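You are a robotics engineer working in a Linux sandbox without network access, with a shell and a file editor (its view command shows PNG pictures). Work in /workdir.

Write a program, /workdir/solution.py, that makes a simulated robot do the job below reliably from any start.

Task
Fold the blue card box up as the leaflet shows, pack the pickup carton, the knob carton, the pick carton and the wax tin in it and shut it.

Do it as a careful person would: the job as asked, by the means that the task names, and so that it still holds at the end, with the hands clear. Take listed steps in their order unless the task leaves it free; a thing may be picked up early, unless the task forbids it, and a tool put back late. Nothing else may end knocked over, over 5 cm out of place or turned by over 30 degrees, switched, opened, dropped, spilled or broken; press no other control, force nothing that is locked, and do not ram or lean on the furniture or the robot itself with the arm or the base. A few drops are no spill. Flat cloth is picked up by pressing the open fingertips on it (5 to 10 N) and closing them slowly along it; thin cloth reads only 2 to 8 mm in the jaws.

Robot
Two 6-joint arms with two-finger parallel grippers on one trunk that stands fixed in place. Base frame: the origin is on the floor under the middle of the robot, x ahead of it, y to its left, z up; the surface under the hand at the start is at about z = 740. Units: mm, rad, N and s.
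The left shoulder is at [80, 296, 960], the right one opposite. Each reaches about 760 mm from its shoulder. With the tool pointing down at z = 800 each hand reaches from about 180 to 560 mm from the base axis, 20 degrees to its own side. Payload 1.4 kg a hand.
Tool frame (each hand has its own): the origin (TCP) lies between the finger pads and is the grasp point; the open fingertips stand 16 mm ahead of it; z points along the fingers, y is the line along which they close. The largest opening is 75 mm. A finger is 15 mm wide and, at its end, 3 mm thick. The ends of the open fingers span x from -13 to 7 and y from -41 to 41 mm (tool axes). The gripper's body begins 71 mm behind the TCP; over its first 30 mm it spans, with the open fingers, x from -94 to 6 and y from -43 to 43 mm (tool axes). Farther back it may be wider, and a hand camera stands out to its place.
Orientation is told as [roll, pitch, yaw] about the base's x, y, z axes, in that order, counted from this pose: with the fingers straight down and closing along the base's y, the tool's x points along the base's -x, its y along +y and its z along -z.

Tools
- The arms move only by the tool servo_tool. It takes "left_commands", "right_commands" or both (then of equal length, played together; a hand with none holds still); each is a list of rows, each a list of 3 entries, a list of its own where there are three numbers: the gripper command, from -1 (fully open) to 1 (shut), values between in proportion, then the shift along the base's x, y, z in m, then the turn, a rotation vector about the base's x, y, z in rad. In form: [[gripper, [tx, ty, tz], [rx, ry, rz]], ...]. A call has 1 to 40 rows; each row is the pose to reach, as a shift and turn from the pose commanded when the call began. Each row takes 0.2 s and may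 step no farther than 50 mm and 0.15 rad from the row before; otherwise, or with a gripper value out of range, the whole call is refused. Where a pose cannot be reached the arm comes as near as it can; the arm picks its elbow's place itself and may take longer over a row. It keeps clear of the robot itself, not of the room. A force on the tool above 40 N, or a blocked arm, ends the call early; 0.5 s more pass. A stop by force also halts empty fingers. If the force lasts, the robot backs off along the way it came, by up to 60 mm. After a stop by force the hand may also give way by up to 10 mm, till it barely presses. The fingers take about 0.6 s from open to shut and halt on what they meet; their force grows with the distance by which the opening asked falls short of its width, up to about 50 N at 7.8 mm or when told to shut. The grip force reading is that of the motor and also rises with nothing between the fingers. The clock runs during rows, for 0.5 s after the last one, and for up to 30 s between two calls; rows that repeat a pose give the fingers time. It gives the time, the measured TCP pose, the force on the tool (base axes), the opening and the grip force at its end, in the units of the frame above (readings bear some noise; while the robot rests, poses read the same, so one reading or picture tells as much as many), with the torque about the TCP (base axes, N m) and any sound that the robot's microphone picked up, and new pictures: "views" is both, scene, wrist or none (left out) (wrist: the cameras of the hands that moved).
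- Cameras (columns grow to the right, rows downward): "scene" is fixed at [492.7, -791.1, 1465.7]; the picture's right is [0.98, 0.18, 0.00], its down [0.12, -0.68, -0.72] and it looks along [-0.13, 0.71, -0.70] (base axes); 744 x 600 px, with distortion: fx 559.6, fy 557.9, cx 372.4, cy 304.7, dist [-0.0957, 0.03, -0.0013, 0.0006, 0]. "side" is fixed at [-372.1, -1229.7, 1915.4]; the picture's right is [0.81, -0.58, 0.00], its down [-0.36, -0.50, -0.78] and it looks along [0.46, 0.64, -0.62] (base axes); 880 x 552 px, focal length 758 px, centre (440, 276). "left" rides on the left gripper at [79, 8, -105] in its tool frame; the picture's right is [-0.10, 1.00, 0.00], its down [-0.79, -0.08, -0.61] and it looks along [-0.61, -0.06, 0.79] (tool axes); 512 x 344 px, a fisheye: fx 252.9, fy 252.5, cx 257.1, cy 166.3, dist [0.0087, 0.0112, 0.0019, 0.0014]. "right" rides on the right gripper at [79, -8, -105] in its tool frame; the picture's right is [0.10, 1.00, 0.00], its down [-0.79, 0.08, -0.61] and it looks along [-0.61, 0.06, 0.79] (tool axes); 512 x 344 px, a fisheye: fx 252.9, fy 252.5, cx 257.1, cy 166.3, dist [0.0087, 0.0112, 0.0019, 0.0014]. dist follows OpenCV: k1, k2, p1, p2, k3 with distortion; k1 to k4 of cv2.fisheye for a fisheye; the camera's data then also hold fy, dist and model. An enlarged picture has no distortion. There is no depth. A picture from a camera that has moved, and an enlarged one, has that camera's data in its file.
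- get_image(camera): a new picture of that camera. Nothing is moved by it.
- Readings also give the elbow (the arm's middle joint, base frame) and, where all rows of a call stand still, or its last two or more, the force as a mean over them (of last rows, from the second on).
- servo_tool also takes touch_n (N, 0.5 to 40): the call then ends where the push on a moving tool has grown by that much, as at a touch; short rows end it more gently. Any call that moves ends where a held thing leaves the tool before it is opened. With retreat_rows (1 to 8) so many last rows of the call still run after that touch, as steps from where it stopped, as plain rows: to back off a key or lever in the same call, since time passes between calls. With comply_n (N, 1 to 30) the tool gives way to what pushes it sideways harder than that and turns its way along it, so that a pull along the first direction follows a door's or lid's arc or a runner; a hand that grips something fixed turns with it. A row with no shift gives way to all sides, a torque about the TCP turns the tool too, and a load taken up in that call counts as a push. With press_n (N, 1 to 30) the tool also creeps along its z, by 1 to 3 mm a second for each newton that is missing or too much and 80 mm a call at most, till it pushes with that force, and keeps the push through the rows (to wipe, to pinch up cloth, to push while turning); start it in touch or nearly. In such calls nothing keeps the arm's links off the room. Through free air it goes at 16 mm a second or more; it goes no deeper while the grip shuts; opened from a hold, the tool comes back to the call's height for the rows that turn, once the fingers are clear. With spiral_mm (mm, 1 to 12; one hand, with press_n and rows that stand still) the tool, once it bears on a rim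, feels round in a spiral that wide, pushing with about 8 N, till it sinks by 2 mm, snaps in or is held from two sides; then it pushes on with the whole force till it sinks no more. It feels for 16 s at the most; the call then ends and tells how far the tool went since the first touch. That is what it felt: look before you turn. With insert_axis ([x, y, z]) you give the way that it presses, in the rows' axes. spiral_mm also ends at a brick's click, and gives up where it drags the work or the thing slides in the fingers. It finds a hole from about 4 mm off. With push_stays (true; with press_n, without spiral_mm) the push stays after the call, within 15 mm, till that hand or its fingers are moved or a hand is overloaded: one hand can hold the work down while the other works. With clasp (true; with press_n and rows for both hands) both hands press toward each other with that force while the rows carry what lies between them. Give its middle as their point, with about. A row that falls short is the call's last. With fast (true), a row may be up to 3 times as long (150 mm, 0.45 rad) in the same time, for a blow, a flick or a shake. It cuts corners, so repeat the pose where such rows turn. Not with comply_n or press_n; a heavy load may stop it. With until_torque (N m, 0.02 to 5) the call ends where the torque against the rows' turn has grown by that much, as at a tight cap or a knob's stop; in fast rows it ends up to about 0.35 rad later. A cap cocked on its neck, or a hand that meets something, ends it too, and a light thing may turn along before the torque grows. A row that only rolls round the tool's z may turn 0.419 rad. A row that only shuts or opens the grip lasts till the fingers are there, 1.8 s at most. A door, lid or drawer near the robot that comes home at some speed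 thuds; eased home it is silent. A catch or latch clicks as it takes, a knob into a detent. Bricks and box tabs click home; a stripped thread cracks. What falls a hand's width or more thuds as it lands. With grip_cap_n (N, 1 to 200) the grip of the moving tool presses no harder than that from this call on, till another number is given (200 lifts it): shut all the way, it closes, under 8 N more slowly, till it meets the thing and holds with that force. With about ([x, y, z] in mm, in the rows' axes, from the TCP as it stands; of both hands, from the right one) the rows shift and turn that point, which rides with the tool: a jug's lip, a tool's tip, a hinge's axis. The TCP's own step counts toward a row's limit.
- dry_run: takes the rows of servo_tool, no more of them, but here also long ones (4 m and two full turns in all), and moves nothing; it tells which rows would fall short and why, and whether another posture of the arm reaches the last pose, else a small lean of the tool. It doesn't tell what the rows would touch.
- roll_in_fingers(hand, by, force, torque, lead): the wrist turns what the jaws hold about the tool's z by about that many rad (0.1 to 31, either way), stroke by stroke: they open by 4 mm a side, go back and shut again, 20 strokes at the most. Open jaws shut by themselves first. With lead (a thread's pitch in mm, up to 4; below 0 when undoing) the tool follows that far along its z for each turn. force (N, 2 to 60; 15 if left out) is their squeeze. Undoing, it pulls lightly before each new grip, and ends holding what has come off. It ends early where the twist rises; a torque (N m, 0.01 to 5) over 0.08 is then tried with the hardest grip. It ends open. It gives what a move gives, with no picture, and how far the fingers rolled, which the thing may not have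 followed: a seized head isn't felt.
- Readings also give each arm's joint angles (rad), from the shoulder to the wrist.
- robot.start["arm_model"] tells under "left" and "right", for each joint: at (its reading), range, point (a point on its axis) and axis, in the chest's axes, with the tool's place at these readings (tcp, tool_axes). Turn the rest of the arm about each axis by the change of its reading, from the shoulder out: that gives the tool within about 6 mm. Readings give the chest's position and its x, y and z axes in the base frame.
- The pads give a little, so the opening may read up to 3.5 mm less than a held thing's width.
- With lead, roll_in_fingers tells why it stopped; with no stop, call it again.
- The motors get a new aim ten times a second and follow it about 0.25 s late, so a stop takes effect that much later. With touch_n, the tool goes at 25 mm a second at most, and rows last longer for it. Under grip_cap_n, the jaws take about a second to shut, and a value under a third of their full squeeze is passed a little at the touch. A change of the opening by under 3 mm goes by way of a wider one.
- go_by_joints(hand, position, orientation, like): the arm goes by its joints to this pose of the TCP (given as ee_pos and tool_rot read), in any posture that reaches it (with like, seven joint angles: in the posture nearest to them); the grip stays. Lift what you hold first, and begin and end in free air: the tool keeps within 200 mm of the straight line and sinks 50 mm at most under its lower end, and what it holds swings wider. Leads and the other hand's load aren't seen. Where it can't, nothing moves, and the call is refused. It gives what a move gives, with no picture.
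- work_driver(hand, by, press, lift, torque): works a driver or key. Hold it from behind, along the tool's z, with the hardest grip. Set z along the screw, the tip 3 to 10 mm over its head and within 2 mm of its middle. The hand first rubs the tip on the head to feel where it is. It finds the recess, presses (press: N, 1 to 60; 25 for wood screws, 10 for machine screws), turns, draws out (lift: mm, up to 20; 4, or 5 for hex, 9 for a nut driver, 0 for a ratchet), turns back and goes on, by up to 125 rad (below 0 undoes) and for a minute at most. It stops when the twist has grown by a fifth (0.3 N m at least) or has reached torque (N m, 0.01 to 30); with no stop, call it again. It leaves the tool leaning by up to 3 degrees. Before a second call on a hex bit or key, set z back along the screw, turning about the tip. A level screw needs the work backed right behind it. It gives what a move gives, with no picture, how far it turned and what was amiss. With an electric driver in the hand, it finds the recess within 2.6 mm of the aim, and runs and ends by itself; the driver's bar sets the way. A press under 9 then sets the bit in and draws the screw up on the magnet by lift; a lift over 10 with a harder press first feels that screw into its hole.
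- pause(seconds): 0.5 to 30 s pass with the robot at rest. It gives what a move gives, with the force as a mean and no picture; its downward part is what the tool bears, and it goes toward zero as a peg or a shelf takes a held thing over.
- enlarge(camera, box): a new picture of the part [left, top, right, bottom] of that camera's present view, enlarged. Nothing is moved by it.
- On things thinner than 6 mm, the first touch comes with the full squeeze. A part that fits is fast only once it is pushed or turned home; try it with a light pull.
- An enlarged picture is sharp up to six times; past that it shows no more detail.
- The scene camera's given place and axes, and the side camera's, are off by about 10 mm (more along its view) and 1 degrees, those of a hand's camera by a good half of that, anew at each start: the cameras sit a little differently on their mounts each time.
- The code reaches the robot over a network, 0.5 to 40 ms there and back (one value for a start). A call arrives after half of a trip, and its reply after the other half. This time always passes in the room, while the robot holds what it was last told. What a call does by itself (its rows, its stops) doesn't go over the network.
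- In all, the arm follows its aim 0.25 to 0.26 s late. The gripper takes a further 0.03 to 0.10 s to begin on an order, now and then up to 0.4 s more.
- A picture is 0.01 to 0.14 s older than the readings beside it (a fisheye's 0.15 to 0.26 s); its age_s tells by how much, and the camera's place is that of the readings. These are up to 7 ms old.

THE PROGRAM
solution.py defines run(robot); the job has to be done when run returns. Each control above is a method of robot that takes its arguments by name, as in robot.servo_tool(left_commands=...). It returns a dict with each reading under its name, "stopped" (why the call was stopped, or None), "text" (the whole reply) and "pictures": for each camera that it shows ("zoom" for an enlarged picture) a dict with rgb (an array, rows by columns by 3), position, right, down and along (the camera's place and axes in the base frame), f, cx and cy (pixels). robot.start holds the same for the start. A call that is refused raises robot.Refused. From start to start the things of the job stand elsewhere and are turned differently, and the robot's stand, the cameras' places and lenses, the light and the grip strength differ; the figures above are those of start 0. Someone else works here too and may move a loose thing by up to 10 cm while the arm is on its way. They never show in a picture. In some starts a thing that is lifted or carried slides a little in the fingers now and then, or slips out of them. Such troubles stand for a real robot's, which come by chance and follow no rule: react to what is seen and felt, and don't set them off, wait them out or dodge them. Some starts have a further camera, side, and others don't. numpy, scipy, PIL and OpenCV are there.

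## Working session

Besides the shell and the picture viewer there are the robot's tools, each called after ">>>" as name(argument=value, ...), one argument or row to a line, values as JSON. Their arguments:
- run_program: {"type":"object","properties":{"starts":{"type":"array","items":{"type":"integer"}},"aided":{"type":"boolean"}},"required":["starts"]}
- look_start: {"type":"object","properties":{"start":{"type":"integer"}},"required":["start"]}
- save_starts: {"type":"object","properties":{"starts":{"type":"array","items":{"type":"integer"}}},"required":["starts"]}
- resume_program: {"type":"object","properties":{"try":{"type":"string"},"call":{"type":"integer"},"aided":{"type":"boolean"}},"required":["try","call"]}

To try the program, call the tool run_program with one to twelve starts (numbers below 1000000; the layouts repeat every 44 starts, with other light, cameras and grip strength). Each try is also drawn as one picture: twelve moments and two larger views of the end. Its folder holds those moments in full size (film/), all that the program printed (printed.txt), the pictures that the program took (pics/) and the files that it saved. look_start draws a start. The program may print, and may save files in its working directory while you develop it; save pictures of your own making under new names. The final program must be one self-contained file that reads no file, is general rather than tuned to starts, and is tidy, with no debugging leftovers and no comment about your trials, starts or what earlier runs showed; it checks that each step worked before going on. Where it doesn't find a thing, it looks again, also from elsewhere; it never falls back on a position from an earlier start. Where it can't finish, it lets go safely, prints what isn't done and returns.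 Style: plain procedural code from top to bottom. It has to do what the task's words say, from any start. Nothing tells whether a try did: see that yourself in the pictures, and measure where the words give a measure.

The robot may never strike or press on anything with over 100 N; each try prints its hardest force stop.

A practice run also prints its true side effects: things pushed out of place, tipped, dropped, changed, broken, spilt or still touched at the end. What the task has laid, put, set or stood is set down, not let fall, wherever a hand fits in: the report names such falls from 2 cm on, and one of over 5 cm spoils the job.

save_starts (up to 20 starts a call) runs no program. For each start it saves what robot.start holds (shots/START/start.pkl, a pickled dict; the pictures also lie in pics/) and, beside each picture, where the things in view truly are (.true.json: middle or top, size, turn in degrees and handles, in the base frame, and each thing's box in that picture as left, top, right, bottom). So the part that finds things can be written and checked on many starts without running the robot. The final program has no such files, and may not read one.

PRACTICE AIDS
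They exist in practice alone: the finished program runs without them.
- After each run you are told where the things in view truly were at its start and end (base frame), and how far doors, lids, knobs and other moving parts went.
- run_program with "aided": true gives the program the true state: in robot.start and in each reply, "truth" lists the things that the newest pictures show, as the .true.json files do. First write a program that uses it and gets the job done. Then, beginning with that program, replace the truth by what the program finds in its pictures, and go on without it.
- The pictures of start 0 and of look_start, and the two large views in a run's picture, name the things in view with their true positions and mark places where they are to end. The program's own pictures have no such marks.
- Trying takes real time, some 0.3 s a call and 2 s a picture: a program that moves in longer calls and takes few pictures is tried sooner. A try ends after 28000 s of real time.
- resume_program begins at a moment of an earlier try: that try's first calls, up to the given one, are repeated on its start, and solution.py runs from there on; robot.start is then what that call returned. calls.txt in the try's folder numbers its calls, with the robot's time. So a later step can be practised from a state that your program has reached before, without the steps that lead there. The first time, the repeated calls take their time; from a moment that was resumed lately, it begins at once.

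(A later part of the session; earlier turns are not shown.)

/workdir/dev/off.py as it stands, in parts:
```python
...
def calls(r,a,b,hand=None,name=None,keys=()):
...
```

```bash
cd /workdir/dev; sed -n 150,260p lib2.py; echo ------; cat e14.py e15.py e16.py e17.py e18.py | head -150; for r in 048 049 050 051 052; do echo == $r; cat ../runs/${r}_start0/printed.txt | cut -c1-220 | head -40; done
```

```text
    a,b,c=push_way(n,st,t,flip,**k); H=hinge(n,st); pr=lambda t:report_tips(h,H,flip,n,t)
    go(h,*travel(h,a[0],z=830),a[1]); settle(h,1.5,2)
    if ang(n) is None: zh(h,flip,40)
    if verbose:
        for i,j in zip((0,2,4,6,8,11,14,17,20),(2,4,6,8,11,14,17,20,24)): go(h,*b[i:j],step=6); pr(j)
    else: go(h,*b[:4],step=6); go(h,*b[4:],step=8)
    for i in range(3):
        e=ik(h,*A[h]['goal'])[0]-qtrue(h); A[h]['lag']=np.clip(A[h]['lag']+e,-3*FRIC,3*FRIC); go(h,b[-1])
        if i==2: pr('over')
    wait(hold); go(h,*c,step=15); print('done',angles())
def push_way(n,st,t,flip,over=160,lean=0,pitch=0,g=30,extra=7,P=5):
    H=hinge(n,st); w=WIDTH[n.strip('+-')]; y0=st.get(n,0)
    def wp(y,load=1,clear=0,up=0,down=0):
        c,s=np.cos(rad(y)),np.sin(rad(y)); M=moment(n,y)*load
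        if y<90:
            p=np.array([t,w*c+1.5*s+clear,max(-1,w*s-1.5*c-np.interp(y,(20,45,70,90),(11,7,8,15)))+up]); k=np.interp(y,(25,60),(1,0))
            F=k*np.array([0,-P,0.7*M/w])*load+(1-k)*np.array([0,-M/w*s,M/w*c])
        else:
            r=np.interp(y,(90,115,over),(w-17,w-23,w-15)); p=np.array([t,r*c+1.5*s+clear,r*s-1.5*c+up]); F=M/r*np.array([0,-s*np.interp(y,(110,over),(.9,.6)),c])+[0,0,-load*np.interp(y,(135,160),(0,extra))]
        return hway(H,p,lean+np.interp(y,(45,80),(-8,0)),np.interp(y,(25,80),(w+14,g)),1,flip,F=F+[0,0,-down],pitch=pitch)
    back=0.62*(over-9)-12; y0=np.clip(y0,3,20)
    return ([wp(y0,0,9,60),wp(y0,0,9,4)],[wp(y0,0,8),wp(y0,0,0),wp(y0,.5),wp(y0)]+[wp(y) for y in np.r_[np.linspace(y0,30,5)[1:],np.linspace(30,over,17)[1:]]],
            [wp(y,0) for y in np.linspace(over,back,7)[1:]]+[wp(back,0,0,45)])
def lift(h,n,st,t,top=35,N=16,P=0,past=5,pitch=0,hold=2,verbose=False,flip=None):
    """pinch-roll: leaves the flat panel raised a little"""
    width=WIDTH[n.strip('+-')]; H=hinge(n,st); e=width+10; a=-2.6; flip=flip or bestflip(h,H,t,top,pitch); dz=0
    def pr(t): report_tips(h,H,flip,n,f"{t} F{S['r'][h+'_wrist_force'][2]:.0f}")
    w=lambda p,a,g,f,**k:hway(H,np.add(p,(0,0,dz)),a,g,f,flip,pitch=pitch,**k)
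    sunk=lambda: 0 if MOCK() else true(h)[0][2]-A[h]['goal'][0][2]
    K=[(0,0,0),(0,0,.3),(0,0,.6),(0,-.3,1),(.4,-.6,1),(.9,-.8,1),(1.4,-1,1),(2,-1,1)][max(0,int((width-past+3.4*8-75)/3.4+1)):]
    g=width-past+3.4*len(K)
    go(h,*travel(h,w((t,e,40),a,g,1),z=830),w((t,e,6),a,g,1)); settle(h)
    if ang(n) is None: zh(h,flip,40)
    go(h,w((t,e,-5),a,g,1),w((t,e,-1.5),a,g,1,F=(0,0,-11),ff=0),step=4); dz+=sunk()-1
    go(h,w((t,e,-1.5),a,g,1,F=(0,0,-N),ff=0),step=4); dz+=sunk(); l0=hlean(h,H)+np.degrees(3/g)
    if verbose: pr('down')
    for i,(rise,ff,k) in enumerate(K+[K[-1]]):
        if i==len(K) and S['r'][h+'_finger_force']>6.5: break
        g-=3.4 if i<len(K) else 3.1; e=max(e-2.2,width)
        if rise and not MOCK(): a+=np.clip(l0-np.degrees(3/g)+rise-hlean(h,H),-0.5,1.2)
        go(h,w((t,e,-1.5),a,g,1,F=(0,-P*k,-N),ff=ff))
        if verbose or i>=len(K)-1: pr(i)
    v=0 if MOCK() else width-S['r'][h+'_finger_gap']-3; N+=4
    wp=lambda a,g,z=1.5,N=N,dv=0,P=P+3: w((t,v+dv,z),a,g,-1,F=load(a,N)+[0,-np.clip(10.3+load(a,N)[2]*np.sin(rad(a)),0,P),0])
    W_=[wp(x,g,dv=3*np.cos(rad(x)),z=1.5+3*np.sin(rad(x))) for x in np.linspace(a,top,12)]
    if verbose:
        for i in (0,3,6): go(h,*W_[i:i+3],step=4); pr('roll')
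        W_=W_[9:]
    go(h,*W_,step=4); pr('top')
    wait(hold)
    g0=min(75,width+16)
    go(h,wp(top,g0,N=6,P=0),wp(top,g0,9,0,-2,0),step=8); go(h,wp(top,g0,55,0,-5,0))
def push_way(n,st,t,flip,over=160,lean=0,pitch=0,g=30,extra=7,P=5):
    H=hinge(n,st); w=WIDTH[n.strip('+-')]; y0=np.clip(st.get(n,0),3,70); d=np.clip(w*np.sin(rad(y0))-2,4,13)
    def wp(y,load=1,clear=0,up=0):
        c,s=np.cos(rad(y)),np.sin(rad(y)); M=moment(n,y)*load
        if y<90:
            p=np.array([t,w*c+1.5*s+clear,w*s-1.5*c-np.interp(y,(75,90),(d,d+2))+up]); k=np.interp(y,(30,75),(1,0))
            F=k*np.array([0,-P,0.5*M/w])*load+(1-k)*np.array([0,-1.3*M/w,0])
        else:
            r=np.interp(y,(90,120,over),(w-d-2,w-21,w-15)); p=np.array([t,r*c+1.5*s+clear,r*s-1.5*c+up]); F=M/r*np.array([0,-s*np.interp(y,(100,over),(1,.6)),c])+[0,0,-load*np.interp(y,(135,160),(0,extra))]
        return hway(H,p,lean+np.interp(y,(60,90),(-8,0)),np.interp(y,(25,80),(w+14,g)),1,flip,F=F,pitch=pitch)
    back=0.62*(over-9)-12
    return ([wp(y0,0,9,60),wp(y0,0,9,4)],[wp(y0,0,8),wp(y0,0,0),wp(y0,.5),wp(y0)]+[wp(y) for y in np.linspace(y0,over,21)[1:]],
            [wp(y,0) for y in np.linspace(over,back,7)[1:]]+[wp(back,0,0,45)])
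def flap_grip(st,flip,gap,r=22,u=0,F=(0,0,0)):
    Q,t=frame('FL',st); z=Q[:,1]; y=flip*Q[:,2]; R=np.c_[np.cross(y,z),y,z]
    return (Q@[u,-287.5-r,0]+t-R@[-3,0,16],R,gap,np.r_[F,np.cross(R@[-3,0,16],F)])
def lid_tip(st,flip,F=0,clear=0,u=0,d=22):
    e=st['BW']+st['LID']; Rb=rot(2,rad(st['th'])); Q,t=frame('LID',st)
    R=Rb@rot(0,rad(np.interp(e,(60,120,180),(15,10,0))))@rot(2,0 if flip>0 else np.pi)@R0
    up=-R[:,2] if e<75 else None
    if e<95:
        ridge=Q@[u,-287.5,0]+t; k=np.interp(e,(20,95),(2.1,1.5)); fwd=np.cross(-R[:,2],Rb[:,0])
        tip=ridge+R[:,2]*d-fwd*(k+3.5+.18*d*np.interp(e,(80,95),(1,0))+clear)
    else: tip=Q@[u,-287.5+d,-1.5-clear-3.5*abs(np.sin(rad(e+5)))]+t
    f=Q[:,2]*F+Rb[:,1]*F*np.interp(e,(20,70),(1.5,0))
    return (tip-R@[-3,0,16],R,0,np.r_[f,np.cross(R@[-3,0,16],f)])
def wing_grip(st,s,gap,flip=1,F=0,back=0,lean=None):
    e=st['BW']+st['LID']; Rb=rot(2,rad(st['th'])); lean=e-50 if lean is None else lean
    R=Rb@rot(0,-rad(lean))@rot(2,flip*np.pi/2)@R0; f=frame('LID',st)[0][:,2]*F
    return (pt('W'+SG[s],st,s*(97.1+31),-250)-R@[-3,0,8+back],R,gap,np.r_[f,np.cross(R@[-3,0,8],f)])
ITEM={'pickup carton':(46,26,(8,0),-90),'knob carton':(36,24,(64,5),-90),'wax tin':(47,19,(-52,-33),0),'pick carton':(38,18,(-52,28),0)}
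def pack(h,name,x,y,yaw):
    w,ht,(u,v),py=ITEM[name]
    mk=lambda a,z,g:(np.array([x,y,740+z])-rot(2,rad(a))@R0@[-3,0,16],rot(2,rad(a))@R0,g)
    a=max((yaw,yaw+180),key=lambda a:room_margin(h,*mk(a,6,0)[:2])[0]); g=min(75,w+26)
    go(h,*travel(h,mk(a,60,g),z=830),mk(a,35,g)); settle(h); go(h,mk(a,6,g),step=10); grip(h,w-6,5); print(name,S['r'][h+'_finger_gap'],S['r'][h+'_finger_force'],end=' ')
    R=ori(py); go(h,*travel(h,at((u,v,85),R,w-6,x=-3),z=830),at((u,v,45),R,w-6,x=-3)); settle(h); go(h,at((u,v,7.5),R,w-6,x=-3),step=10)
    print(tipv(h,0)); grip(h,w+8,3); go(h,at((u,v,85),R,w+8,x=-3))
def lid_tip(st,flip,F=0,clear=0,u=0,d=20):
    """closed fingers behind the lid near its ridge"""
    e=st['BW']+st['LID']; Rb=rot(2,rad(st['th'])); Q,t=frame('LID',st); lean=np.interp(e,(10,60,125,156),(28,22,22,34))
    R=Rb@rot(0,rad(lean))@rot(2,0 if flip>0 else np.pi)@R0; fwd=np.cross(-R[:,2],Rb[:,0]); ridge=Q@[u,-287.5,0]+t
    if e+lean<100: tip=ridge+R[:,2]*d-fwd*(2+3.5+.18*d+clear)
    else: tip=Q@[u,-287.5+d,-1.5-clear-3.5*abs(np.sin(rad(e+lean)))]+t
    f=Q[:,2]*F+Rb[:,1]*F*np.interp(e,(20,70),(1.2,0))
    return (tip-R@[-3,0,16],R,0,np.r_[f,np.cross(R@[-3,0,16],f)])
def pack(h,name,x,y,yaw):
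    w,ht,(u,v),py=ITEM[name]
    for i in range(3):
        mk=lambda a,z,g:(np.array([x,y,740+z])-rot(2,rad(a))@R0@[-5,0,16],rot(2,rad(a))@R0,g)
        a=max((yaw,yaw+180),key=lambda a:room_margin(h,*mk(a,6,0)[:2])[0]); g=min(75,w+26)
        go(h,*travel(h,mk(a,60,g),z=830),mk(a,35,g)); settle(h); go(h,mk(a,5,g),step=10); grip(h,0,5); print(name,S['r'][h+'_finger_gap'],S['r'][h+'_finger_force'],end=' ')
        go(h,mk(a,85,0),step=15)
        if MOCK() or S['r'][h+'_finger_gap']>w-5: break
        grip(h,g,3); zoom(np.array([x,y,750]),50); t=[t for t in S['r']['truth'] if t['name']==name][0]; x,y=t['centre'][:2]; yaw=t['yaw']
    R=ori(py); go(h,*travel(h,at((u,v,85),R,0,x=-5),z=830),at((u,v,45),R,0,x=-5)); settle(h); go(h,at((u,v,6.5),R,0,x=-5),step=10)
    print(S['r'][h+'_finger_gap']); grip(h,w+8,3); go(h,at((u,v,85),R,w+8,x=-5))
def flap_tip(st,N,T=0,clear=0,r=28,u=0,lean=45,yaw=0):
    Q,t=frame('FL',st); R=rot(2,rad(st['th']))@rot(0,-rad(lean))@rot(2,rad(yaw))@R0
------
def run(robot):
    init(robot); h='left'; st=sense(False)
    if MOCK():
        st=dict(x=380,y=-105,th=-8,IW=13); usebox(st); press('right',(0,-25),ori(0,0,-20))
    A['right']['wr']=lean_on('right',(0,0,-14))[3]
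    W_,down=front_way(st,u=0)
    a=W_[0]; a0=(a[0]+B['R']@[0,10,0],a[1],0)
    go(h,*travel(h,(a0[0]+[0,0,40],a[1],0),z=830),a0); settle(h,2,1)
    def pr(i): print(i,tipv(h,-1)[1:],tipv(h,1)[1:],S['r'][h+'_finger_force'],np.round(S['r'][h+'_wrist_force'][1:]),*[f'{n}{ang(n)}' for n in ('FW','WT','IW','FE+','FE-','S+','S-')],angles()[:22] if 'box' in angles() else '')
    pr('s'); go(h,*W_[:7],step=10); pr(6)
    go('right',lean_on('right',(0,3,-18)))
    for i,w in enumerate(W_[7:],7):
        go(h,w,step=10); pr(i)
    zoom(W(0,70,40),110)
    go('right',lean_on('right',(0,0,-14)))
    for z,N in ((40,12),(25,14),(12,14)): go(h,down(z,38,N),step=6); pr(z)
    zoom(W(0,70,40),110)
    go(h,down(14,38,2)); go(h,down(14,24,2),step=3); pr('24'); go(h,down(14,12,2),step=3); pr('12')
    grip(h,0,5); pr('shut'); zoom(W(0,70,40),110)
    grip(h,40,3); p,R=A[h]['goal']; go(h,(p+[0,0,90],R)); park(h); unpress('right'); park('right'); sense(say=True)
def run(robot):
    init(robot); h='right'; st=sense(False)
    lift(h,'S+',st,-20,top=35); st=sense()
    two_push('S+',st); st=sense()
    carry(h,'S+',st,dict(x=370,y=-105,th=-5)); st=sense()
    lift(h,'S-',st,-20,top=35); st=sense()
    two_push('S-',st,True); st=sense()
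    lift(h,'IW',st,0,top=40); st=sense(say=True)
    press(h,(0,-25),ori(0,0,-20)); st=sense()
    for n in ('FE+','FE-'): push_ear('left',n,st,pitch=-20 if n=='FE+' else 10)
    st=sense(say=True)
def run(robot):
    init(robot); h='right'; st=sense(False)
    if MOCK(): ST.update(x=380,y=-105,th=-8); ST['S+']=ST['S-']=88; st=sense()
    lift(h,'WT',st,0,top=40); st=sense(say=True)
    press(h,(0,-25),ori(0,0,-20)); st=sense(); h='left'
    for s in (1,-1):
        push_ear(h,'FE'+SG[s],st,pitch=-20 if s>0 else 10,over=145); nudge(h,s,st,-22 if s>0 else 0)
    st=sense(say=True)
    W_=front_way(st,u=0)
    a=W_[0]; a0=(a[0]+B['R']@[0,10,3],a[1],0)
    go(h,*travel(h,(a0[0]+[0,0,40],a[1],0),z=830),a0); settle(h,2,1)
    def pr(i): print(i,tipv(h,-1)[1:],tipv(h,1)[1:],S['r'][h+'_finger_force'],round(S['r'][h+'_wrist_force'][2]),*[f'{n}{ang(n)}' for n in ('FW','WT','IW','FE+','FE-','S+','S-')])
    go(h,*W_[:6],step=10)
    for i,w in enumerate(W_[6:],6):
        go(h,w,step=10); pr(i)
        if i%3==0: zoom(W(0,70,40),110)
    grip(h,0,5); pr('shut'); zoom(W(0,70,40),110)
    grip(h,50,3); p,R=A[h]['goal']; go(h,(p+[0,0,90],R)); park(h); unpress('right'); park('right'); sense(say=True)
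def run(robot):
    init(robot); h='left'; st=sense(False)
    if MOCK():
        ST.update(x=380,y=-105,th=-8); st=sense(); go(h,*travel(h,front_way(st)[0][-1]))
    W_,down=front_way(st,u=0)
    def pr(i): print(i,tipv(h,-1)[1:],S['r'][h+'_finger_gap'],S['r'][h+'_finger_force'],round(S['r'][h+'_wrist_force'][2]),*[f'{n}{ang(n)}' for n in ('FW','WT','IW')],angles()[:22] if 'box' in angles() else '')
    go(h,down(7,38,0),step=6); settle(h,1.5,2); pr('down')
    for g in (28,18,11): go(h,down(7,g,2),step=3); pr(g)
    grip(h,0,5); pr('squeeze')
    go(h,down(4,0,22),step=3); pr('load')
    grip(h,7,3); pr('7'); wait(1); pr('7')
    grip(h,10.5,3); pr('ease'); wait(1); pr('ease')
    go(h,down(3,10.5,0),step=3)
    grip(h,24,3); pr('open'); grip(h,40,2); pr('open'); p,R=A[h]['goal']; go(h,(p+[0,0,70],R)); grip(h,0,4); pr('up')
    R=ori(0); go(h,at((0,76.5,62),R,0,x=-3)); settle(h); go(h,at((0,76.5,52),R,0,x=-3),step=4); pr('touch')
    for N in (15,28): go(h,at((0,76.5,54),R,0,x=-3,F=(0,0,-N)),step=4); pr('press')
    unpress(h); pr('up'); zoom(W(0,70,40),110); park(h)
def run(robot):
    init(robot); h='left'; st=sense(False)
    if MOCK(): ST.update(x=383,y=-100,th=-9); park('right')
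    ST.update({'FW':90,'WT':88,'IW':92,'FE+':90,'FE-':90,'S+':90,'S-':90,'BE+':-13,'BE-':-38}); st=sense()
    carry('left','FW',st,dict(x=385,y=0,th=0),t=0); st=sense(say=True)
    for n in ('BE+','BE-'): two_ear(n,st,130); st=sense()
    for s in (1,-1):
        n='W'+SG[s]
        t=float((pt('LID',st,0,-222)-hinge(n,st)[0])@hinge(n,st)[1][:,0])
        lift('right',n,st,t,top=38); st=sense()
        two_push(n,st,spots=LIDSPOTS,ts=(t-20,t,t+20),over=135); st=sense()
    lift('right','FL',st,0,top=40); st=sense()
    two_push('FL',st,spots=LIDSPOTS,over=168); st=sense(say=True)
== 048
top:g52.0 f3.4 l38.9 o[42.  33.8] i[1.5 1.1] e12.4
ST x=380 y=-103 th=-9 BE-=-38 IW=13 FE+=-13 FE-=-38 S-=92 S+=86
over | FE+144.8 S+76.6 S-92.3 BE--38.5 BE+-13.0 IW12.6 FE--38.5
done | FE+84.1 S-92.3 S+76.7 IW12.6 BE--38.5 BE+-13.0 FE--38.5
nudge | box[0. 0. 1.] 1 t0 FE+84.1 S+92.0 S-92.3 BE+-13.0 BE--38.4 IW12.6 FE--38.5
after | box[0. 0. 1.] 1 t0 FE+84.1 S+86.8 S-92.3 BE+-13.0 BE--38.4 FE--38.5
over | box[0. 0. 1.] 1 t0 FE-144.2 S-83.5 S+86.8 BE+-13.0 FE+84.1 IW12.6 BE--38.4
done | box[0. 0. 1.] 1 t0 FE-82.1 S-83.6 S+86.8 IW12.6 BE+-12.9 FE+84.1 BE--38.4
nudge | box[0. 0. 1.] 1 t0 FE-82.1 S-92.0 S+86.8 BE+-12.9 FE+84.1 BE--38.4 IW12.6
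after | box[0. 0. 1.] 1 t0 FE-82.1 S-92.0 S+86.8 BE+-12.9 FE+84.1 BE--38.4
ST x=380 y=-103 th=-8 BE-=-38 IW=13 FE+=84 FE-=82 S-=92 S+=87 BE+=-13
6 [ 98.6 100. ] [150.6  69.8] 0.1 -1 FW0.2 WT-1.5 IW10.3 FE+84.1 FE-82.1 S+86.8 S-91.9
7 [73.7 99.2] [125.9  69.4] 0.1 0 FW0.2 WT-1.5 IW10.3 FE+84.1 FE-82.1 S+86.8 S-91.9
8 [53.  87.8] [105.8  59. ] 0.1 0 FW0.2 WT-1.5 IW10.3 FE+84.1 FE-82.1 S+86.8 S-91.9
9 [46.1 70. ] [96.8 45.8] 0.1 1 FW0.2 WT-1.5 IW10.3 FE+84.1 FE-82.1 S+86.8 S-91.9
10 [57.3 47. ] [101.4  31.1] 0.1 2 FW0.2 WT-1.5 IW10.3 FE+84.1 FE-82.1 S+86.8 S-91.9
11 [58.6 29.5] [103.5  16.2] 0.0 1 FW0.2 WT-1.5 IW10.3 FE+84.1 FE-82.1 S+86.8 S-91.9
12 [62.  13.7] [107.7   3.1] 0.0 2 FW0.2 WT-1.5 IW10.3 FE+84.1 FE-82.1 S+86.8 S-91.9
13 [62.6  8.7] [105.1   2. ] 0.1 1 FW0.1 WT-1.2 IW10.3 FE+84.1 FE-82.1 S+86.8 S-91.9
14 [62.1  6. ] [99.8  2.5] 0.1 0 FW0.1 WT-1.2 IW10.3 FE+84.1 FE-82.1 S+86.8 S-91.9
15 [63.5  5.8] [95.4  4.2] 0.0 -1 FW0.1 WT-1.2 IW10.3 FE+84.1 FE-82.1 S+86.8 S-91.9
16 [64.3  8.4] [90.2  7.9] 0.1 1 FW0.1 WT-1.2 IW10.3 FE+84.1 FE-82.1 S+86.8 S-91.9
17 [65.8 13.7] [85.7 13.6] 0.1 1 FW0.1 WT-1.2 IW10.3 FE+84.1 FE-82.1 S+86.8 S-91.9
18 [71. 17.] [84.  17.2] 0.1 0 FW0.1 WT-1.2 IW10.3 FE+84.1 FE-82.1 S+86.8 S-91.9
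shut [77.4 17.1] [77.4 17.1] 38.4 0 FW0.1 WT-1.2 IW10.3 FE+84.1 FE-82.1 S+86.8 S-91.9
ST x=380 y=-103 th=-8 BE-=-38 IW=13 FE+=84 FE-=82 S-=92 S+=87 BE+=-13
== 049
s [201.    1.2] [201.    1.2] 37.2 [-1. -0.] FW-0.0 WT0.4 IW12.6 FE+84.1 FE-82.1 S+86.8 S-92.0 
6 [90.8 85.7] [90.8 85.7] 36.7 [7. 0.] FW73.0 WT7.4 IW22.9 FE+87.2 FE-87.6 S+85.4 S-86.5 
7 [71.4 87.2] [97.4 72.1] 0.0 [0. 4.] FW87.1 WT6.0 IW21.3 FE+89.2 FE-89.3 S+85.3 S-86.5 
8 [57.3 84.4] [108.7  54. ] 0.0 [2. 5.] FW90.5 WT11.7 IW28.8 FE+90.4 FE-90.1 S+85.3 S-86.4 
9 [50.9 78.9] [102.8  49.3] 0.0 [8. 4.] FW90.5 WT17.5 IW35.0 FE+90.7 FE-90.1 S+85.3 S-86.4 
10 [45.5 71.1] [98.3 43. ] 0.0 [6. 6.] FW90.5 WT29.0 IW37.7 FE+91.3 FE-90.5 S+85.3 S-86.4 
11 [42.3 59.8] [95.6 37. ] 0.2 [5. 6.] FW90.5 WT46.0 IW38.6 FE+92.7 FE-91.6 S+85.3 S-86.5 
12 [44.3 45.7] [97.3 28.2] 1.4 [3. 5.] FW88.1 WT68.4 IW39.6 FE+92.0 FE-90.1 S+86.2 S-87.1 
13 [49.  37.3] [99.1 26.3] 1.1 [1. 4.] FW87.0 WT82.0 IW40.9 FE+89.3 FE-89.3 S+88.1 S-88.2 
14 [52.  25.5] [98.3 20.1] 1.5 [3. 4.] FW87.8 WT88.3 IW50.0 FE+89.4 FE-89.4 S+89.0 S-89.0 
40 [45.7 11.1] [83.9 11.7] 1.5 [10.  4.] FW88.5 WT95.9 IW50.2 FE+89.5 FE-89.5 S+89.9 S-89.9 
25 [45.1 -0. ] [83.2  0.6] 0.4 [-6.  8.] FW88.5 WT96.2 IW49.8 FE+89.5 FE-89.5 S+90.0 S-90.0 
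12 [45.5 -0.9] [83.6 -0.3] 0.4 [-1. 12.] FW88.5 WT96.2 IW49.8 FE+89.5 FE-89.5 S+90.0 S-90.0 
24 [60.   3.2] [83.2  3.2] 13.3 [-11.  -5.] FW88.8 WT86.7 IW77.4 FE+89.5 FE-89.5 S+89.9 S-90.0 
12 [68.8  3.3] [83.5  3.3] 15.7 [ 0. -1.] FW89.4 WT71.8 IW101.5 FE+89.6 FE-89.6 S+89.7 S-90.0 
TEXT stopped in row 1 (right hand): the force on the tool passed its limit at 40 N (the readings are from after the stop); the commanded pose is now the measured one
STOP stopped in row 1 (right hand): the force on the tool passed its limit at 40 N (the readings are from after the stop); the commanded pose is now the measured one
shut [73.6  3.1] [82.   3.1] 46.0 [ 1. -1.] FW89.9 WT72.9 IW107.4 FE+89.6 FE-89.6 S+88.8 S-90.0 
ST x=381 y=-102 th=-8 FE-=82 S-=92 S+=87 BE+=-13 FE+=84 BE-=-38
== 050
TEXT stopped in row 1 (left hand): the held thing left the tool; the commanded pose is now the measured one
STOP stopped in row 1 (left hand): the held thing left the tool; the commanded pose is now the measured one
TEXT stopped in row 5 (left hand): the held thing left the tool; the commanded pose is now the measured one
STOP stopped in row 5 (left hand): the held thing left the tool; the commanded pose is now the measured one
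12 [66.6  1.8] 11.5 0.0 FW89.8 WT69.6 IW108.7 {}
7 [67.8  1.9] 9.0 12.2 FW89.9 WT71.2 IW108.9 {}
3 [68.2  2. ] 8.7 29.4 FW89.9 WT71.4 IW108.7 {}
open [58.6 69.2] 30.0 2.3 FW87.9 WT68.9 IW87.8 {}
press [86.5  8. ] 8.5 49.9 FW90.3 WT73.1 IW107.2 {}
up [81.5 84.1] 8.4 50.5 FW89.9 WT72.7 IW107.5 {}
TEXT heard: thud
ST x=307 y=268 IW=108 FW=90 WT=73 FE-=90 BW=-2 FE+=90 S-=90 S+=90 BE+=-13 BE-=-38 LID=-3
plan BE+ 20 right {'yaw0': 0, 'lean': 20, 'pitch': -30, 'over': 130} (0, 0) [  0.5 -25.9 -96.6]
TEXT stopped in row 3 (left hand): the force on the tool passed its limit at 40 N (the readings are from after the stop); the commanded pose is now the measured one
STOP stopped in row 3 (left hand): the force on the tool passed its limit at 40 N (the readings are from after the stop); the commanded pose is now the measured one
TEXT stopped in row 23 (left hand): the force on the tool passed its limit at 45 N (the readings are from after the stop); the commanded pose is now the measured one
STOP stopped in row 23 (left hand): the force on the tool passed its limit at 45 N (the readings are from after the stop); the commanded pose is now the measured one
over | box[-14.  52.  21.] 5 t5 BE+14.9 W+-1.3 BW-3.9 S+88.4 IW102.5 FW89.7 WT76.6 S-89.9 FE+90.0 LID-1.6
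done | box[-12.  55.  21.] -11 t5 BE+11.3 S+88.5 IW102.3 FW89.6 WT76.7 S-89.9 FE+89.9
Traceback (most recent call last):
  File "solution.py", line 611, in run
    for n in ('BE+','BE-'): two_ear(n,st,130); st=sense()
                            ~~~~~~~^^^^^^^^^^
  File "solution.py", line 592, in two_ear
    s,h,k,p,R=plan_ear(n,st,over); print('plan',n,round(s),h,k,p,R[:,2]@B['R']*100)
    ^^^^^^^^^
ValueError: not enough values to unpack (expected 5, got 1)
== 051
down [44.8 21.6] 38.2 2.2 5 FW87.9 WT90.2 IW48.5 
down [44.  22.6] 38.2 2.2 2 FW88.0 WT91.6 IW46.6 | box[ 1. -1.  1.] -1 
TEXT stopped in row 2 (left hand): the held thing left the tool; the commanded pose is now the measured one
28 [52.5 22.7] 27.8 2.8 2 FW88.7 WT96.8 IW52.4 | box[ 2. -4.  1.] -1 
18 [60.9 22.2] 20.2 12.4 1 FW88.9 WT96.1 IW64.1 | box[ 3. -3.  1.] -1 
12 [63.8 25.4] 16.2 26.6 1 FW88.8 WT82.9 IW83.2 | box[ 4. -4.  3.] -1 
squeeze [65.3 25.7] 13.8 43.2 1 FW89.0 WT76.1 IW94.1 | box[ 4. -4.  3.] -1 
slide [68. 19.] 12.0 35.1 23 FW89.4 WT71.9 IW101.3 | box[ 4. -4.  1.] -1 
slide [68.1 18.9] 11.8 28.6 22 FW89.4 WT71.6 IW102.1 | box[ 4. -4.  1.] -1 
ease [69.9 22.6] 12.0 7.2 2 FW89.4 WT70.9 IW103.3 | box[ 4. -2.  1.] -1 
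open [60.5 21.1] 40.0 0.1 0 FW89.4 WT70.9 IW103.3 | box[ 4. -2.  1.] -1 
up [84.4 87.9] 0.0 38.3 -2 FW89.4 WT70.9 IW103.3 | box[ 4. -2.  1.] -1 
touch [75.2 55.5] 0.0 38.8 4 FW89.4 WT71.1 IW103.1 | box[ 4. -2.  2.] -1 
press [75.9 53.2] 0.0 38.6 16 FW89.4 WT71.5 IW102.6 | box[ 4. -2.  1.] -1 
press [76.6 50.8] 0.0 38.5 27 FW89.3 WT71.9 IW101.9 | box[ 4. -2.  1.] -1 
up [76.2 87.2] 0.0 38.7 -3 FW89.3 WT71.8 IW101.6 | box[ 4. -2.  2.] -1 
[-0.6, -1.3, 15.4]
TEXT stopped in row 1 (left hand): the force on the tool changed by as much as was asked; the commanded pose now lies on the row's line
stopped in row 1 (left hand): the force on the tool changed by as much as was asked; the commanded pose now lies on the row's line, as far along as the tool got [-0.3, -0.9, 1.4]
[-0.5, -0.4, 0.9]
== 052
down [45.1  9.8] 38.2 2.1 5 FW88.5 WT96.5 IW49.5 | box[2. 1. 1.] 0 t0 I
TEXT stopped in row 2 (left hand): the held thing left the tool; the commanded pose is now the measured one
28 [53.3  3. ] 31.9 2.9 2 FW88.7 WT96.0 IW58.0 | box[2. 2. 2.] -1 t0 
18 [61.6  4.1] 19.5 16.7 0 FW88.9 WT79.5 IW88.5 | box[ 3. -2.  2.] -1 
11 [68.9  2.3] 11.2 11.2 0 FW89.7 WT69.8 IW107.3 | box[ 2. -3.  1.] -1 
squeeze [73.8  2. ] 8.5 40.8 -1 FW90.0 WT70.8 IW109.4 | box[ 4. -0.  2.] -1 
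load [75.  -1.3] 8.5 40.5 19 FW89.9 WT71.5 IW108.7 | box[ 4. -0.  2.] -1 
7 [75.1 -1.5] 8.8 12.1 18 FW89.9 WT72.0 IW108.1 | box[ 4. -0.  2.] -1 
7 [75.1 -1.5] 8.8 12.6 18 FW89.9 WT72.2 IW108.0 | box[ 4. -0.  2.] -1 
ease [75.1 -1.9] 10.3 1.0 18 FW89.8 WT73.2 IW106.9 | box[4. 1. 2.] -1 t1 
ease [75.1 -1.9] 10.2 0.9 19 FW89.8 WT73.5 IW106.7 | box[4. 1. 2.] -1 t0 
open [66.   4.5] 24.4 0.2 1 FW89.7 WT75.9 IW103.1 | box[3. 2. 1.] -1 t0 
open [58.4  4.8] 40.4 0.0 0 FW89.7 WT75.9 IW103.1 | box[3. 2. 1.] -1 t0 
up [80.7 72.4] 0.0 35.0 -2 FW89.7 WT75.9 IW103.1 | box[3. 2. 1.] -1 t0 
TEXT heard: click, click
touch [73.4 53.5] 0.0 34.9 4 FW89.6 WT80.8 IW98.3 | box[3. 2. 2.] -1 t0 
press [74.4 50.5] 0.0 35.4 15 FW89.5 WT83.8 IW95.3 | box[3. 2. 2.] -1 t0 
press [75.5 46. ] 0.0 35.1 26 FW89.6 WT94.7 IW84.6 | box[3. 2. 2.] -1 t0 
up [77.  84.6] 0.0 35.1 -2 FW89.5 WT94.7 IW84.5 | box[1. 4. 2.] 0 t0 W
```

```bash
cd /workdir/runs; for d in 04[5-9]* 05[0-4]* 06* 08[3-9]* 09*; do echo $d $(stat -c %y $d/solution.py | cut -c12-19) $(stat -c %y $d/film.png | cut -c12-19) $(tail -1 $d/calls.txt | cut -c1-60) $(ls $d/pics | wc -l); done; head -20 091_start0/calls.txt; ls -l --time-style=full-iso 091_start0/pics | awk '{print $7,$9}' | sed -n '1~16p'
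```

```text
045_start0 19:42:17 00:00:00 121 219.6 s enlarge 28
046_start0 19:49:49 00:00:00 130 261.5 s enlarge 30
047_start0 19:58:25 00:00:00 160 292.4 s enlarge 20
048_start0 20:09:54 00:00:00 167 320.8 s enlarge 24
049_start0 20:21:56 00:00:00 168 321.9 s enlarge 12
050_start0 20:29:53 00:00:00 205 385.4 s enlarge 14
051_start0 20:36:16 00:00:00 195 358.6 s servo_tool 6
052_start0 20:40:16 00:00:00 186 345.9 s servo_tool 4
053_start0 20:43:12 00:00:00 349 669.5 s enlarge 32
054_start0 20:52:54 00:00:00 302 553.8 s enlarge 14
060_start0 21:24:34 00:00:00 286 510.5 s enlarge 12
061_start0 21:28:25 00:00:00 357 685.7 s enlarge 24
062_start0 21:36:36 00:00:00 255 469.6 s servo_tool 6
063_start0 21:43:54 00:00:00 392 720.3 s enlarge 24
064_start0 21:51:03 00:00:00 399 723.6 s enlarge 28
065_start0 21:58:14 00:00:00 411 737.9 s servo_tool 6
066_start0 22:06:00 00:00:00 415 741.4 s servo_tool 6
067_start0 22:08:26 00:00:00 444 804.1 s enlarge 14
068_start0 22:11:33 00:00:00 466 851.0 s enlarge 10
069_start0 22:15:17 00:00:00 360 667.8 s enlarge 26
083_start0 01:09:07 00:00:00 581 1008.6 s enlarge 36
084_start0 01:13:54 00:00:00 579 1021.9 s enlarge 36
085_start1 02:12:18 00:00:00 14 23.8 s servo_tool 22
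085_start10 02:12:17 00:00:00 14 24.9 s servo_tool 22
085_start12 02:12:57 00:00:00 14 23.7 s servo_tool 22
085_start13 02:12:54 00:00:00 14 23.9 s servo_tool 22
085_start18 02:12:52 00:00:00 14 23.7 s servo_tool 22
085_start3 02:12:18 00:00:00 14 24.6 s servo_tool 22
085_start5 02:12:17 00:00:00 14 24.3 s servo_tool 22
085_start7 02:12:57 00:00:00 14 24.0 s servo_tool 22
086_start10 02:18:49 00:00:00 43 88.7 s servo_tool 48
086_start12 02:18:47 00:00:00 27 45.6 s servo_tool 32
086_start3 02:18:49 00:00:00 43 91.6 s servo_tool 48
086_start5 02:18:49 00:00:00 44 102.5 s servo_tool 48
087_start0 02:30:32 00:00:00 257 462.8 s servo_tool 100
087_start10 02:30:31 00:00:00 167 315.5 s servo_tool 84
087_start5 02:30:31 00:00:00 55 109.0 s servo_tool 60
087_start7 02:30:33 00:00:00 228 385.4 s servo_tool 94
088_start0 02:46:33 00:00:00 361 22.1 s dry_run 8
089_start0 02:59:28 00:00:00 121 6.2 s dry_run 8
090_start0 03:02:17 00:00:00 263 48.4 s dry_run 8
091_start0 03:11:29 00:00:00 666 1040.4 s servo_tool 208
091_start10 03:11:25 00:00:00 628 1024.4 s go_by_joints 206
091_start5 03:11:28 00:00:00 638 1081.6 s servo_tool 210
091_start7 03:11:25 00:00:00 119 190.6 s go_by_joints 56
1 1.3 s servo_tool
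2 4.2 s servo_tool
3 5.0 s servo_tool
4 7.4 s servo_tool
5 8.1 s servo_tool
6 10.3 s servo_tool
7 11.0 s servo_tool
8 12.6 s servo_tool
9 14.2 s servo_tool
10 14.9 s servo_tool
11 16.8 s servo_tool
12 17.5 s servo_tool
13 19.1 s servo_tool
14 19.8 s servo_tool
15 26.8 s servo_tool
16 27.5 s servo_tool
17 31.7 s servo_tool
18 32.4 s servo_tool
19 38.4 s servo_tool
20 39.1 s servo_tool
 
00:00:00.000000000 012_left.png
00:00:00.000000000 035_right.png
00:00:00.000000000 116_right.png
00:00:00.000000000 191_right.png
00:00:00.000000000 260_left.png
00:00:00.000000000 333_right.png
00:00:00.000000000 393_right.png
00:00:00.000000000 468_right.png
00:00:00.000000000 528_left.png
00:00:00.000000000 571_right.png
00:00:00.000000000 613_left.png
00:00:00.000000000 665_right.png
00:00:00.000000000 723_left.png
```

```bash
cd /workdir/dev; cat > /tmp/a.py <<'E'
exec(open('off.py').read())
calls('091_start0',228,245,'right','side+',['side+'])
print()
calls('091_start0',253,268,'right','side+',['side+'])
print()
calls('091_start0',122,139,'right','side-',['side-'])
print()
calls('091_start10',50,69,'right','side-',['side-'])
E
python3 /tmp/a.py
```

```text
228 r 1 goal [-0.  27.2 55.9] g68 load [0. 0. 0.] err [-0.5  0.1  1.2] rot [ 0.1 -0.1  0.2] gap 68.0 ff 0.1 F [0.  0.3 0.9] S+=17 
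230 r 3 goal [-0.  27.2 10. ] g68 load [0. 0. 0.] err [-0.8  0.6  2.4] rot [ 0.  -0.2  0.1] gap 68.0 ff 0.0 F [1.  1.2 1.5] S+=17 
231 r 1 goal [-0.  27.2 10. ] g68 load [0. 0. 0.] err [ 0.2 -0.7 -3. ] rot [-0.2  0.  -0. ] gap 68.0 ff 0.2 F [-0.1  5.6 -0.5] S+=17 
232 r 1 goal [-0.  27.2 10. ] g68 load [0. 0. 0.] err [-0.1 -2.3 -3.7] rot [-0.5  0.  -0. ] gap 68.0 ff 0.1 F [ 0.2 -2.9  0.3] S+=17 
233 r 16 goal [  0.  -11.6  38.8] g30 load [-0.  -4.3  0. ] err [ 0.6 -4.2 -0.3] rot [-0.8  0.   0.1] gap 30.8 ff 2.0 F [ 0.3 10.5 -0.9] S+=90 
234 r 1 goal [  0.  -19.3  37.4] g30 load [ 0.  -5.1 -0.8] err [ 0.6 -9.9 -0.8] rot [-1.9 -0.   0. ] gap 30.8 ff 1.1 F [1.1 8.2 0.9] S+=110 
235 r 1 goal [ -0.  -25.9  34.9] g30 load [-0.3 -4.4 -2.4] err [  0.5 -12.8  -3. ] rot [-2.7  0.2 -0.1] gap 30.8 ff 1.8 F [1.2 9.8 0.6] S+=127 
236 r 1 goal [  0.  -31.7  31.4] g30 load [-0.6 -3.4 -3.4] err [  0.3 -10.8  -3.2] rot [-2.3  0.2 -0.1] gap 30.6 ff 1.1 F [0.4 6.5 2.3] S+=134 
237 r 1 goal [ -0.  -37.9  28.3] g30 load [-0.7 -2.  -4.1] err [ 0.4 -4.5 -0.7] rot [-0.8  0.1 -0.1] gap 30.6 ff 1.8 F [0.5 7.5 2.9] S+=134 
238 r 1 goal [  0.  -43.4  24. ] g30 load [-0.9 -0.8 -5.4] err [1.  4.8 0.4] rot [ 1.1  0.1 -0.3] gap 30.6 ff 1.5 F [-0.4  4.1  2.7] S+=133 
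239 r 1 goal [ -0.  -48.2  18.6] g30 load [-0.9 -0.3 -6.2] err [ 1.2 13.6 -0.2] rot [ 3.  -0.2 -0.2] gap 30.8 ff 1.9 F [0.2 6.1 2. ] S+=134 
240 r 1 goal [ -0.  -48.2  18.6] g30 load [-0.7 -1.9 -4.6] err [ 1.6 12.7 -0.5] rot [ 3.  -0.3 -0.2] gap 30.8 ff 2.2 F [-0.7  2.5  1.1] S+=134 
241 r 1 goal [ -0.  -48.2  18.6] g30 load [-0.6 -3.5 -3. ] err [ 1.5 10.   1.6] rot [ 2.4 -0.1 -0.3] gap 30.9 ff 2.9 F [-0.5  4.2  0.6] S+=135 
242 r pause goal [ -0.  -48.2  18.6] g30 load [-0.6 -3.5 -3. ] err [1.5 9.8 1.8] rot [ 2.3 -0.1 -0.2] gap 30.9 ff 2.4 F [-0.3  4.4  1.4] S+=135 
243 r 11 goal [-0.   1.3 89.5] g32 load [0. 0. 0.] err [-0.7 -1.1 -0. ] rot [-0.2 -0.1  0.2] gap 31.5 ff 0.0 F [-0.  -0.3 -2.8] S+=79 
245 r 1 goal [-0.   1.3 89.5] g32 load [0. 0. 0.] err [-0.7 -0.9 -0. ] rot [-0.2 -0.1  0.2] gap 31.5 ff 0.0 F [ 0.7 -0.1 -2.8] S+=79 

253 r 1 goal [-0.   5.9 89.5] g31 load [0. 0. 0.] err [-0.3  0.   2.3] rot [ 0.1 -0.2  0.1] gap 31.5 ff 0.0 F [-0.4 -4.4 -0.2] S+=79 
255 r 3 goal [-0.   6.1 43.5] g32 load [0. 0. 0.] err [ 0.1 -0.1  0.8] rot [ 0.1 -0.1 -0. ] gap 31.5 ff 0.1 F [-0.1  3.1  1.2] S+=79 
256 r 15 goal [  0.  -11.6  38.8] g30 load [ 0.  -2.2  0. ] err [ 0.4 -6.6 -2.7] rot [-1.5  0.3  0.3] gap 30.6 ff 1.0 F [ 0.1  7.  -2.1] S+=97 
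257 r 2 goal [  0.  -19.8  37.3] g30 load [ 0.  -3.8 -0.6] err [  0.2 -11.2  -3.4] rot [-2.4  0.2  0.1] gap 30.8 ff 0.5 F [ 0.1  8.  -1.3] S+=118 
258 r 1 goal [  0.  -26.8  34.4] g30 load [-0.1 -4.  -1.4] err [ -0.5 -12.9  -2.9] rot [-2.6  0.2  0.2] gap 30.6 ff 0.8 F [0.  7.8 0.1] S+=131 
259 r 1 goal [  0.  -33.2  30.8] g30 load [-0.2 -3.4 -2.7] err [-0.9 -9.3 -1.4] rot [-2.   0.3  0.2] gap 30.8 ff 1.5 F [1.  8.5 1.7] S+=135 
260 r 1 goal [  0.  -39.7  27.1] g30 load [-0.2 -1.9 -4.1] err [-0.4 -2.4  1.1] rot [-0.6  0.3  0.2] gap 30.6 ff 0.9 F [0.8 7.1 3.5] S+=136 
261 r 1 goal [  0.  -45.4  22. ] g30 load [-0.3 -0.6 -6. ] err [0.5 6.9 2.2] rot [ 1.5 -0.2  0. ] gap 30.6 ff 0.7 F [-0.8  2.2  4.2] S+=134 
262 r 1 goal [  0.  -50.   15.8] g30 load [-0.3 -0.  -7.3] err [ 3.1 16.   2.7] rot [ 3.5 -0.5 -0.2] gap 30.8 ff 1.1 F [-1.7  1.8  6.2] S+=135 
263 r 1 goal [  0.  -50.   15.8] g30 load [-0.4 -1.6 -6.8] err [ 3.1 15.5  2.6] rot [ 3.4 -0.6 -0.2] gap 30.8 ff 2.0 F [0.6 6.3 5. ] S+=135 
264 r 1 goal [  0.  -50.   15.8] g30 load [-0.6 -3.2 -6.3] err [ 2.9 14.6  2.2] rot [ 3.3 -0.5 -0.2] gap 31.0 ff 2.3 F [0.7 7.4 4.2] S+=135 
265 r pause goal [  0.  -50.   15.8] g30 load [-0.6 -3.2 -6.3] err [ 3.  14.6  2.2] rot [ 3.3 -0.5 -0.2] gap 31.0 ff 2.8 F [0.  7.8 3.7] S+=136 
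266 r 12 goal [ 0.  -0.6 89.5] g30 load [0. 0. 0.] err [-0.3 -1.4  1. ] rot [-0.2  0.  -0. ] gap 30.4 ff 0.1 F [ 0.5  1.  -2.4] S+=80 
268 r 1 goal [ 0.  -0.6 89.5] g30 load [0. 0. 0.] err [-0.2 -1.1  1.1] rot [-0.  0. -0.] gap 30.4 ff 0.0 F [-0.1 -0.8 -2.2] S+=80 

122 r 1 goal [-45.   26.8  58.9] g68 load [0. 0. 0.] err [ 0.8  2.2 -0.7] rot [ 0.4  0.1 -0.1] gap 67.6 ff 0.0 F [0.5 0.4 2.8] S-=17 
124 r 3 goal [-45.   26.8  12.9] g68 load [0. 0. 0.] err [0.7 1.8 1.6] rot [ 0.4 -0.  -0.3] gap 67.6 ff 0.1 F [-0.4 -2.2  2.6] S-=17 
125 r 1 goal [-45.   26.8  12.9] g68 load [0. 0. 0.] err [ 1.8  2.6 -1.8] rot [ 0.6 -0.3 -0.3] gap 67.6 ff 0.0 F [1.3 0.5 1.4] S-=17 
126 r 1 goal [-45.   26.8  12.9] g68 load [0. 0. 0.] err [-0.5 -0.1 -0.8] rot [ 0.2 -0.   0.1] gap 67.6 ff 0.0 F [1.7 1.  0.6] S-=17 
127 r 16 goal [-45.  -11.6  40.5] g30 load [ 0.  -4.3  0. ] err [-0.2 -4.7  1.7] rot [-1.1 -0.2 -0.1] gap 30.1 ff 2.6 F [1.6 7.2 1.3] S-=90 
128 r 1 goal [-45.  -19.3  39.1] g30 load [ 0.  -5.1 -0.8] err [-0.4 -7.3  1.3] rot [-1.5 -0.1 -0.4] gap 30.1 ff 1.6 F [1.4 7.1 2.9] S-=104 
129 r 1 goal [-45.  -25.9  36.6] g30 load [-0.3 -4.5 -2. ] err [-0.7 -9.   0.6] rot [-1.5  0.  -0.3] gap 30.1 ff 1.2 F [2.1 7.  4.5] S-=118 
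130 r 1 goal [-45.  -31.7  33. ] g30 load [-0.9 -3.4 -2.8] err [-1.1 -7.8  1.1] rot [-1.6  0.  -0.3] gap 30.0 ff 1.2 F [2.4 5.9 4. ] S-=126 
131 r 1 goal [-45.  -37.9  29.9] g30 load [-1.1 -1.9 -4. ] err [-4.6  0.9 -3.6] rot [-0.   1.1  0. ] gap 30.1 ff 1.6 F [3.1 7.3 5.1] S-=130 
132 r 1 goal [-45.  -43.4  25.6] g30 load [-0.6 -1.3 -3.6] err [-4.1  4.3 -1.2] rot [0.8 0.9 0.4] gap 30.1 ff 1.5 F [2.4 8.6 6.4] S-=134 
133 r 1 goal [-45.  -48.2  20.2] g30 load [ 0.5 -1.1 -4.8] err [ 1.6 15.1 -2.3] rot [ 2.9 -0.4  0.6] gap 30.1 ff 1.9 F [-0.2  6.3  4.6] S-=134 
134 r 1 goal [-45.  -48.2  20.2] g30 load [ 0.8 -2.9 -4.2] err [ 1.6 14.5 -2.4] rot [ 2.9 -0.2  0.5] gap 30.4 ff 3.3 F [1.1 9.7 5.6] S-=135 
135 r 1 goal [-45.  -48.2  20.2] g30 load [ 1.1 -4.6 -3.5] err [ 1.8 13.9 -2.2] rot [ 2.9 -0.2  0.5] gap 30.4 ff 3.4 F [-0.2 10.4  4.9] S-=135 
136 r pause goal [-45.  -48.2  20.2] g30 load [ 1.1 -4.6 -3.5] err [ 1.9 13.9 -2.4] rot [ 2.9 -0.2  0.6] gap 30.4 ff 3.5 F [-2.7  8.3  4.5] S-=135 
137 r 11 goal [-45.    1.3  91.2] g32 load [0. 0. 0.] err [-0.8  1.3  0.2] rot [0.2 0.3 0.2] gap 31.8 ff 0.1 F [ 0.4 -1.1 -3.2] S-=79 
139 r 1 goal [-45.    1.3  91.2] g32 load [0. 0. 0.] err [-1.1  1.1  0.2] rot [0.1 0.3 0.2] gap 31.8 ff 0.0 F [ 0.3 -0.6 -1.7] S-=79 

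51 r 15 goal [-0.  27.  56.4] g68 load [0. 0. 0.] err [ 0.3  0.3 -0.9] rot [ 0.3 -0.1  0.1] gap 67.3 ff 0.1 F [ 1.6 -1.3  2.4] S-=17 
52 r 1 goal [-0.  27.  56.4] g68 load [0. 0. 0.] err [ 0.   0.4 -1.4] rot [ 0.3 -0.1  0.1] gap 67.3 ff 0.0 F [ 1.  -0.7  1.7] S-=17 
54 r 3 goal [ 0.  27.  10.7] g68 load [0. 0. 0.] err [ 0.7  1.9 -0.2] rot [ 0.1 -0.2 -0.1] gap 67.3 ff 0.1 F [ 0.3 -1.   2.9] S-=17 
55 r 1 goal [ 0.  27.  10.7] g68 load [0. 0. 0.] err [ 2.7  3.3 -2.4] rot [ 0.6 -0.6  0.1] gap 67.3 ff 0.0 F [1.1 2.3 1.7] S-=17 
56 r 1 goal [ 0.  27.  10.7] g68 load [0. 0. 0.] err [ 0.2 -1.1 -1. ] rot [ 0.2 -0.1  0.2] gap 67.3 ff 0.0 F [ 0.9  1.1 -2.1] S-=17 
57 r 16 goal [  0.  -11.6  38.8] g30 load [-0.  -4.3  0. ] err [-1.1 -4.4  1.8] rot [-1.1  0.2 -0.2] gap 30.7 ff 1.7 F [1.4 6.9 2.6] S-=91 
58 r 1 goal [ -0.  -19.3  37.4] g30 load [-0.  -5.1 -0.8] err [-1.  -8.6  1.8] rot [-1.7  0.2 -0.1] gap 30.7 ff 1.7 F [2.2 9.  2.8] S-=108 
59 r 1 goal [  0.  -25.9  34.9] g30 load [-0.2 -4.6 -2.2] err [-1.3 -8.8  1.5] rot [-1.7  0.2 -0.2] gap 30.7 ff 1.7 F [1.6 6.9 2.3] S-=118 
60 r 1 goal [ -0.  -31.7  31.4] g30 load [-0.4 -3.8 -3.5] err [-1.7 -9.7  0.5] rot [-2.   0.3  0.1] gap 30.7 ff 2.1 F [2.9 8.1 4. ] S-=130 
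61 r 1 goal [  0.  -37.9  28.3] g30 load [-0.6 -2.1 -3.8] err [-2.6 -5.3  1.1] rot [-1.1  0.3 -0. ] gap 30.7 ff 1.1 F [2.6 8.  5. ] S-=135 
62 r 1 goal [ -0.  -43.4  24. ] g30 load [-0.4 -1.  -5.3] err [-2.2 -0.7  3.7] rot [0.  0.5 0.3] gap 30.7 ff 0.7 F [0.4 6.4 9. ] S-=137 
63 r 2 goal [ -0.  -48.2  18.6] g30 load [ 0.3 -0.5 -9.1] err [-1.7  3.1  5.1] rot [0.8 0.2 0.1] gap 30.7 ff 1.4 F [ 0.1  5.3 16.2] S-=143 
64 r 2 goal [ -0.  -48.2  18.6] g30 load [  1.2  -1.6 -13.2] err [-1.7  1.6  3.6] rot [0.8 0.2 0.3] gap 30.7 ff 0.7 F [-2.   3.6 17.2] S-=146 
65 r 1 goal [ -0.  -48.2  18.6] g30 load [  1.8  -2.4 -15.5] err [-1.8  0.7  2.6] rot [0.6 0.3 0.2] gap 30.7 ff 0.8 F [-2.1  2.8 17.8] S-=148 
66 r pause goal [ -0.  -48.2  18.6] g30 load [  1.8  -2.4 -15.5] err [-1.7 -2.2 -2.8] rot [0.2 0.4 0.2] gap 30.5 ff 1.5 F [-1.4  1.8 12.3] S-=157 
67 r 15 goal [-0.   1.3 89.5] g32 load [0. 0. 0.] err [-1.8 -0.5  0. ] rot [-0.2  0.2 -0.2] gap 32.1 ff 0.0 F [ 2.2 -0.2 -3. ] S-=90 
69 r 1 goal [-0.   1.3 89.5] g32 load [0. 0. 0.] err [-1.9 -0.7  0.1] rot [-0.2  0.2 -0.2] gap 32.1 ff 0.1 F [ 0.8 -0.7 -2.7] S-=90 
```

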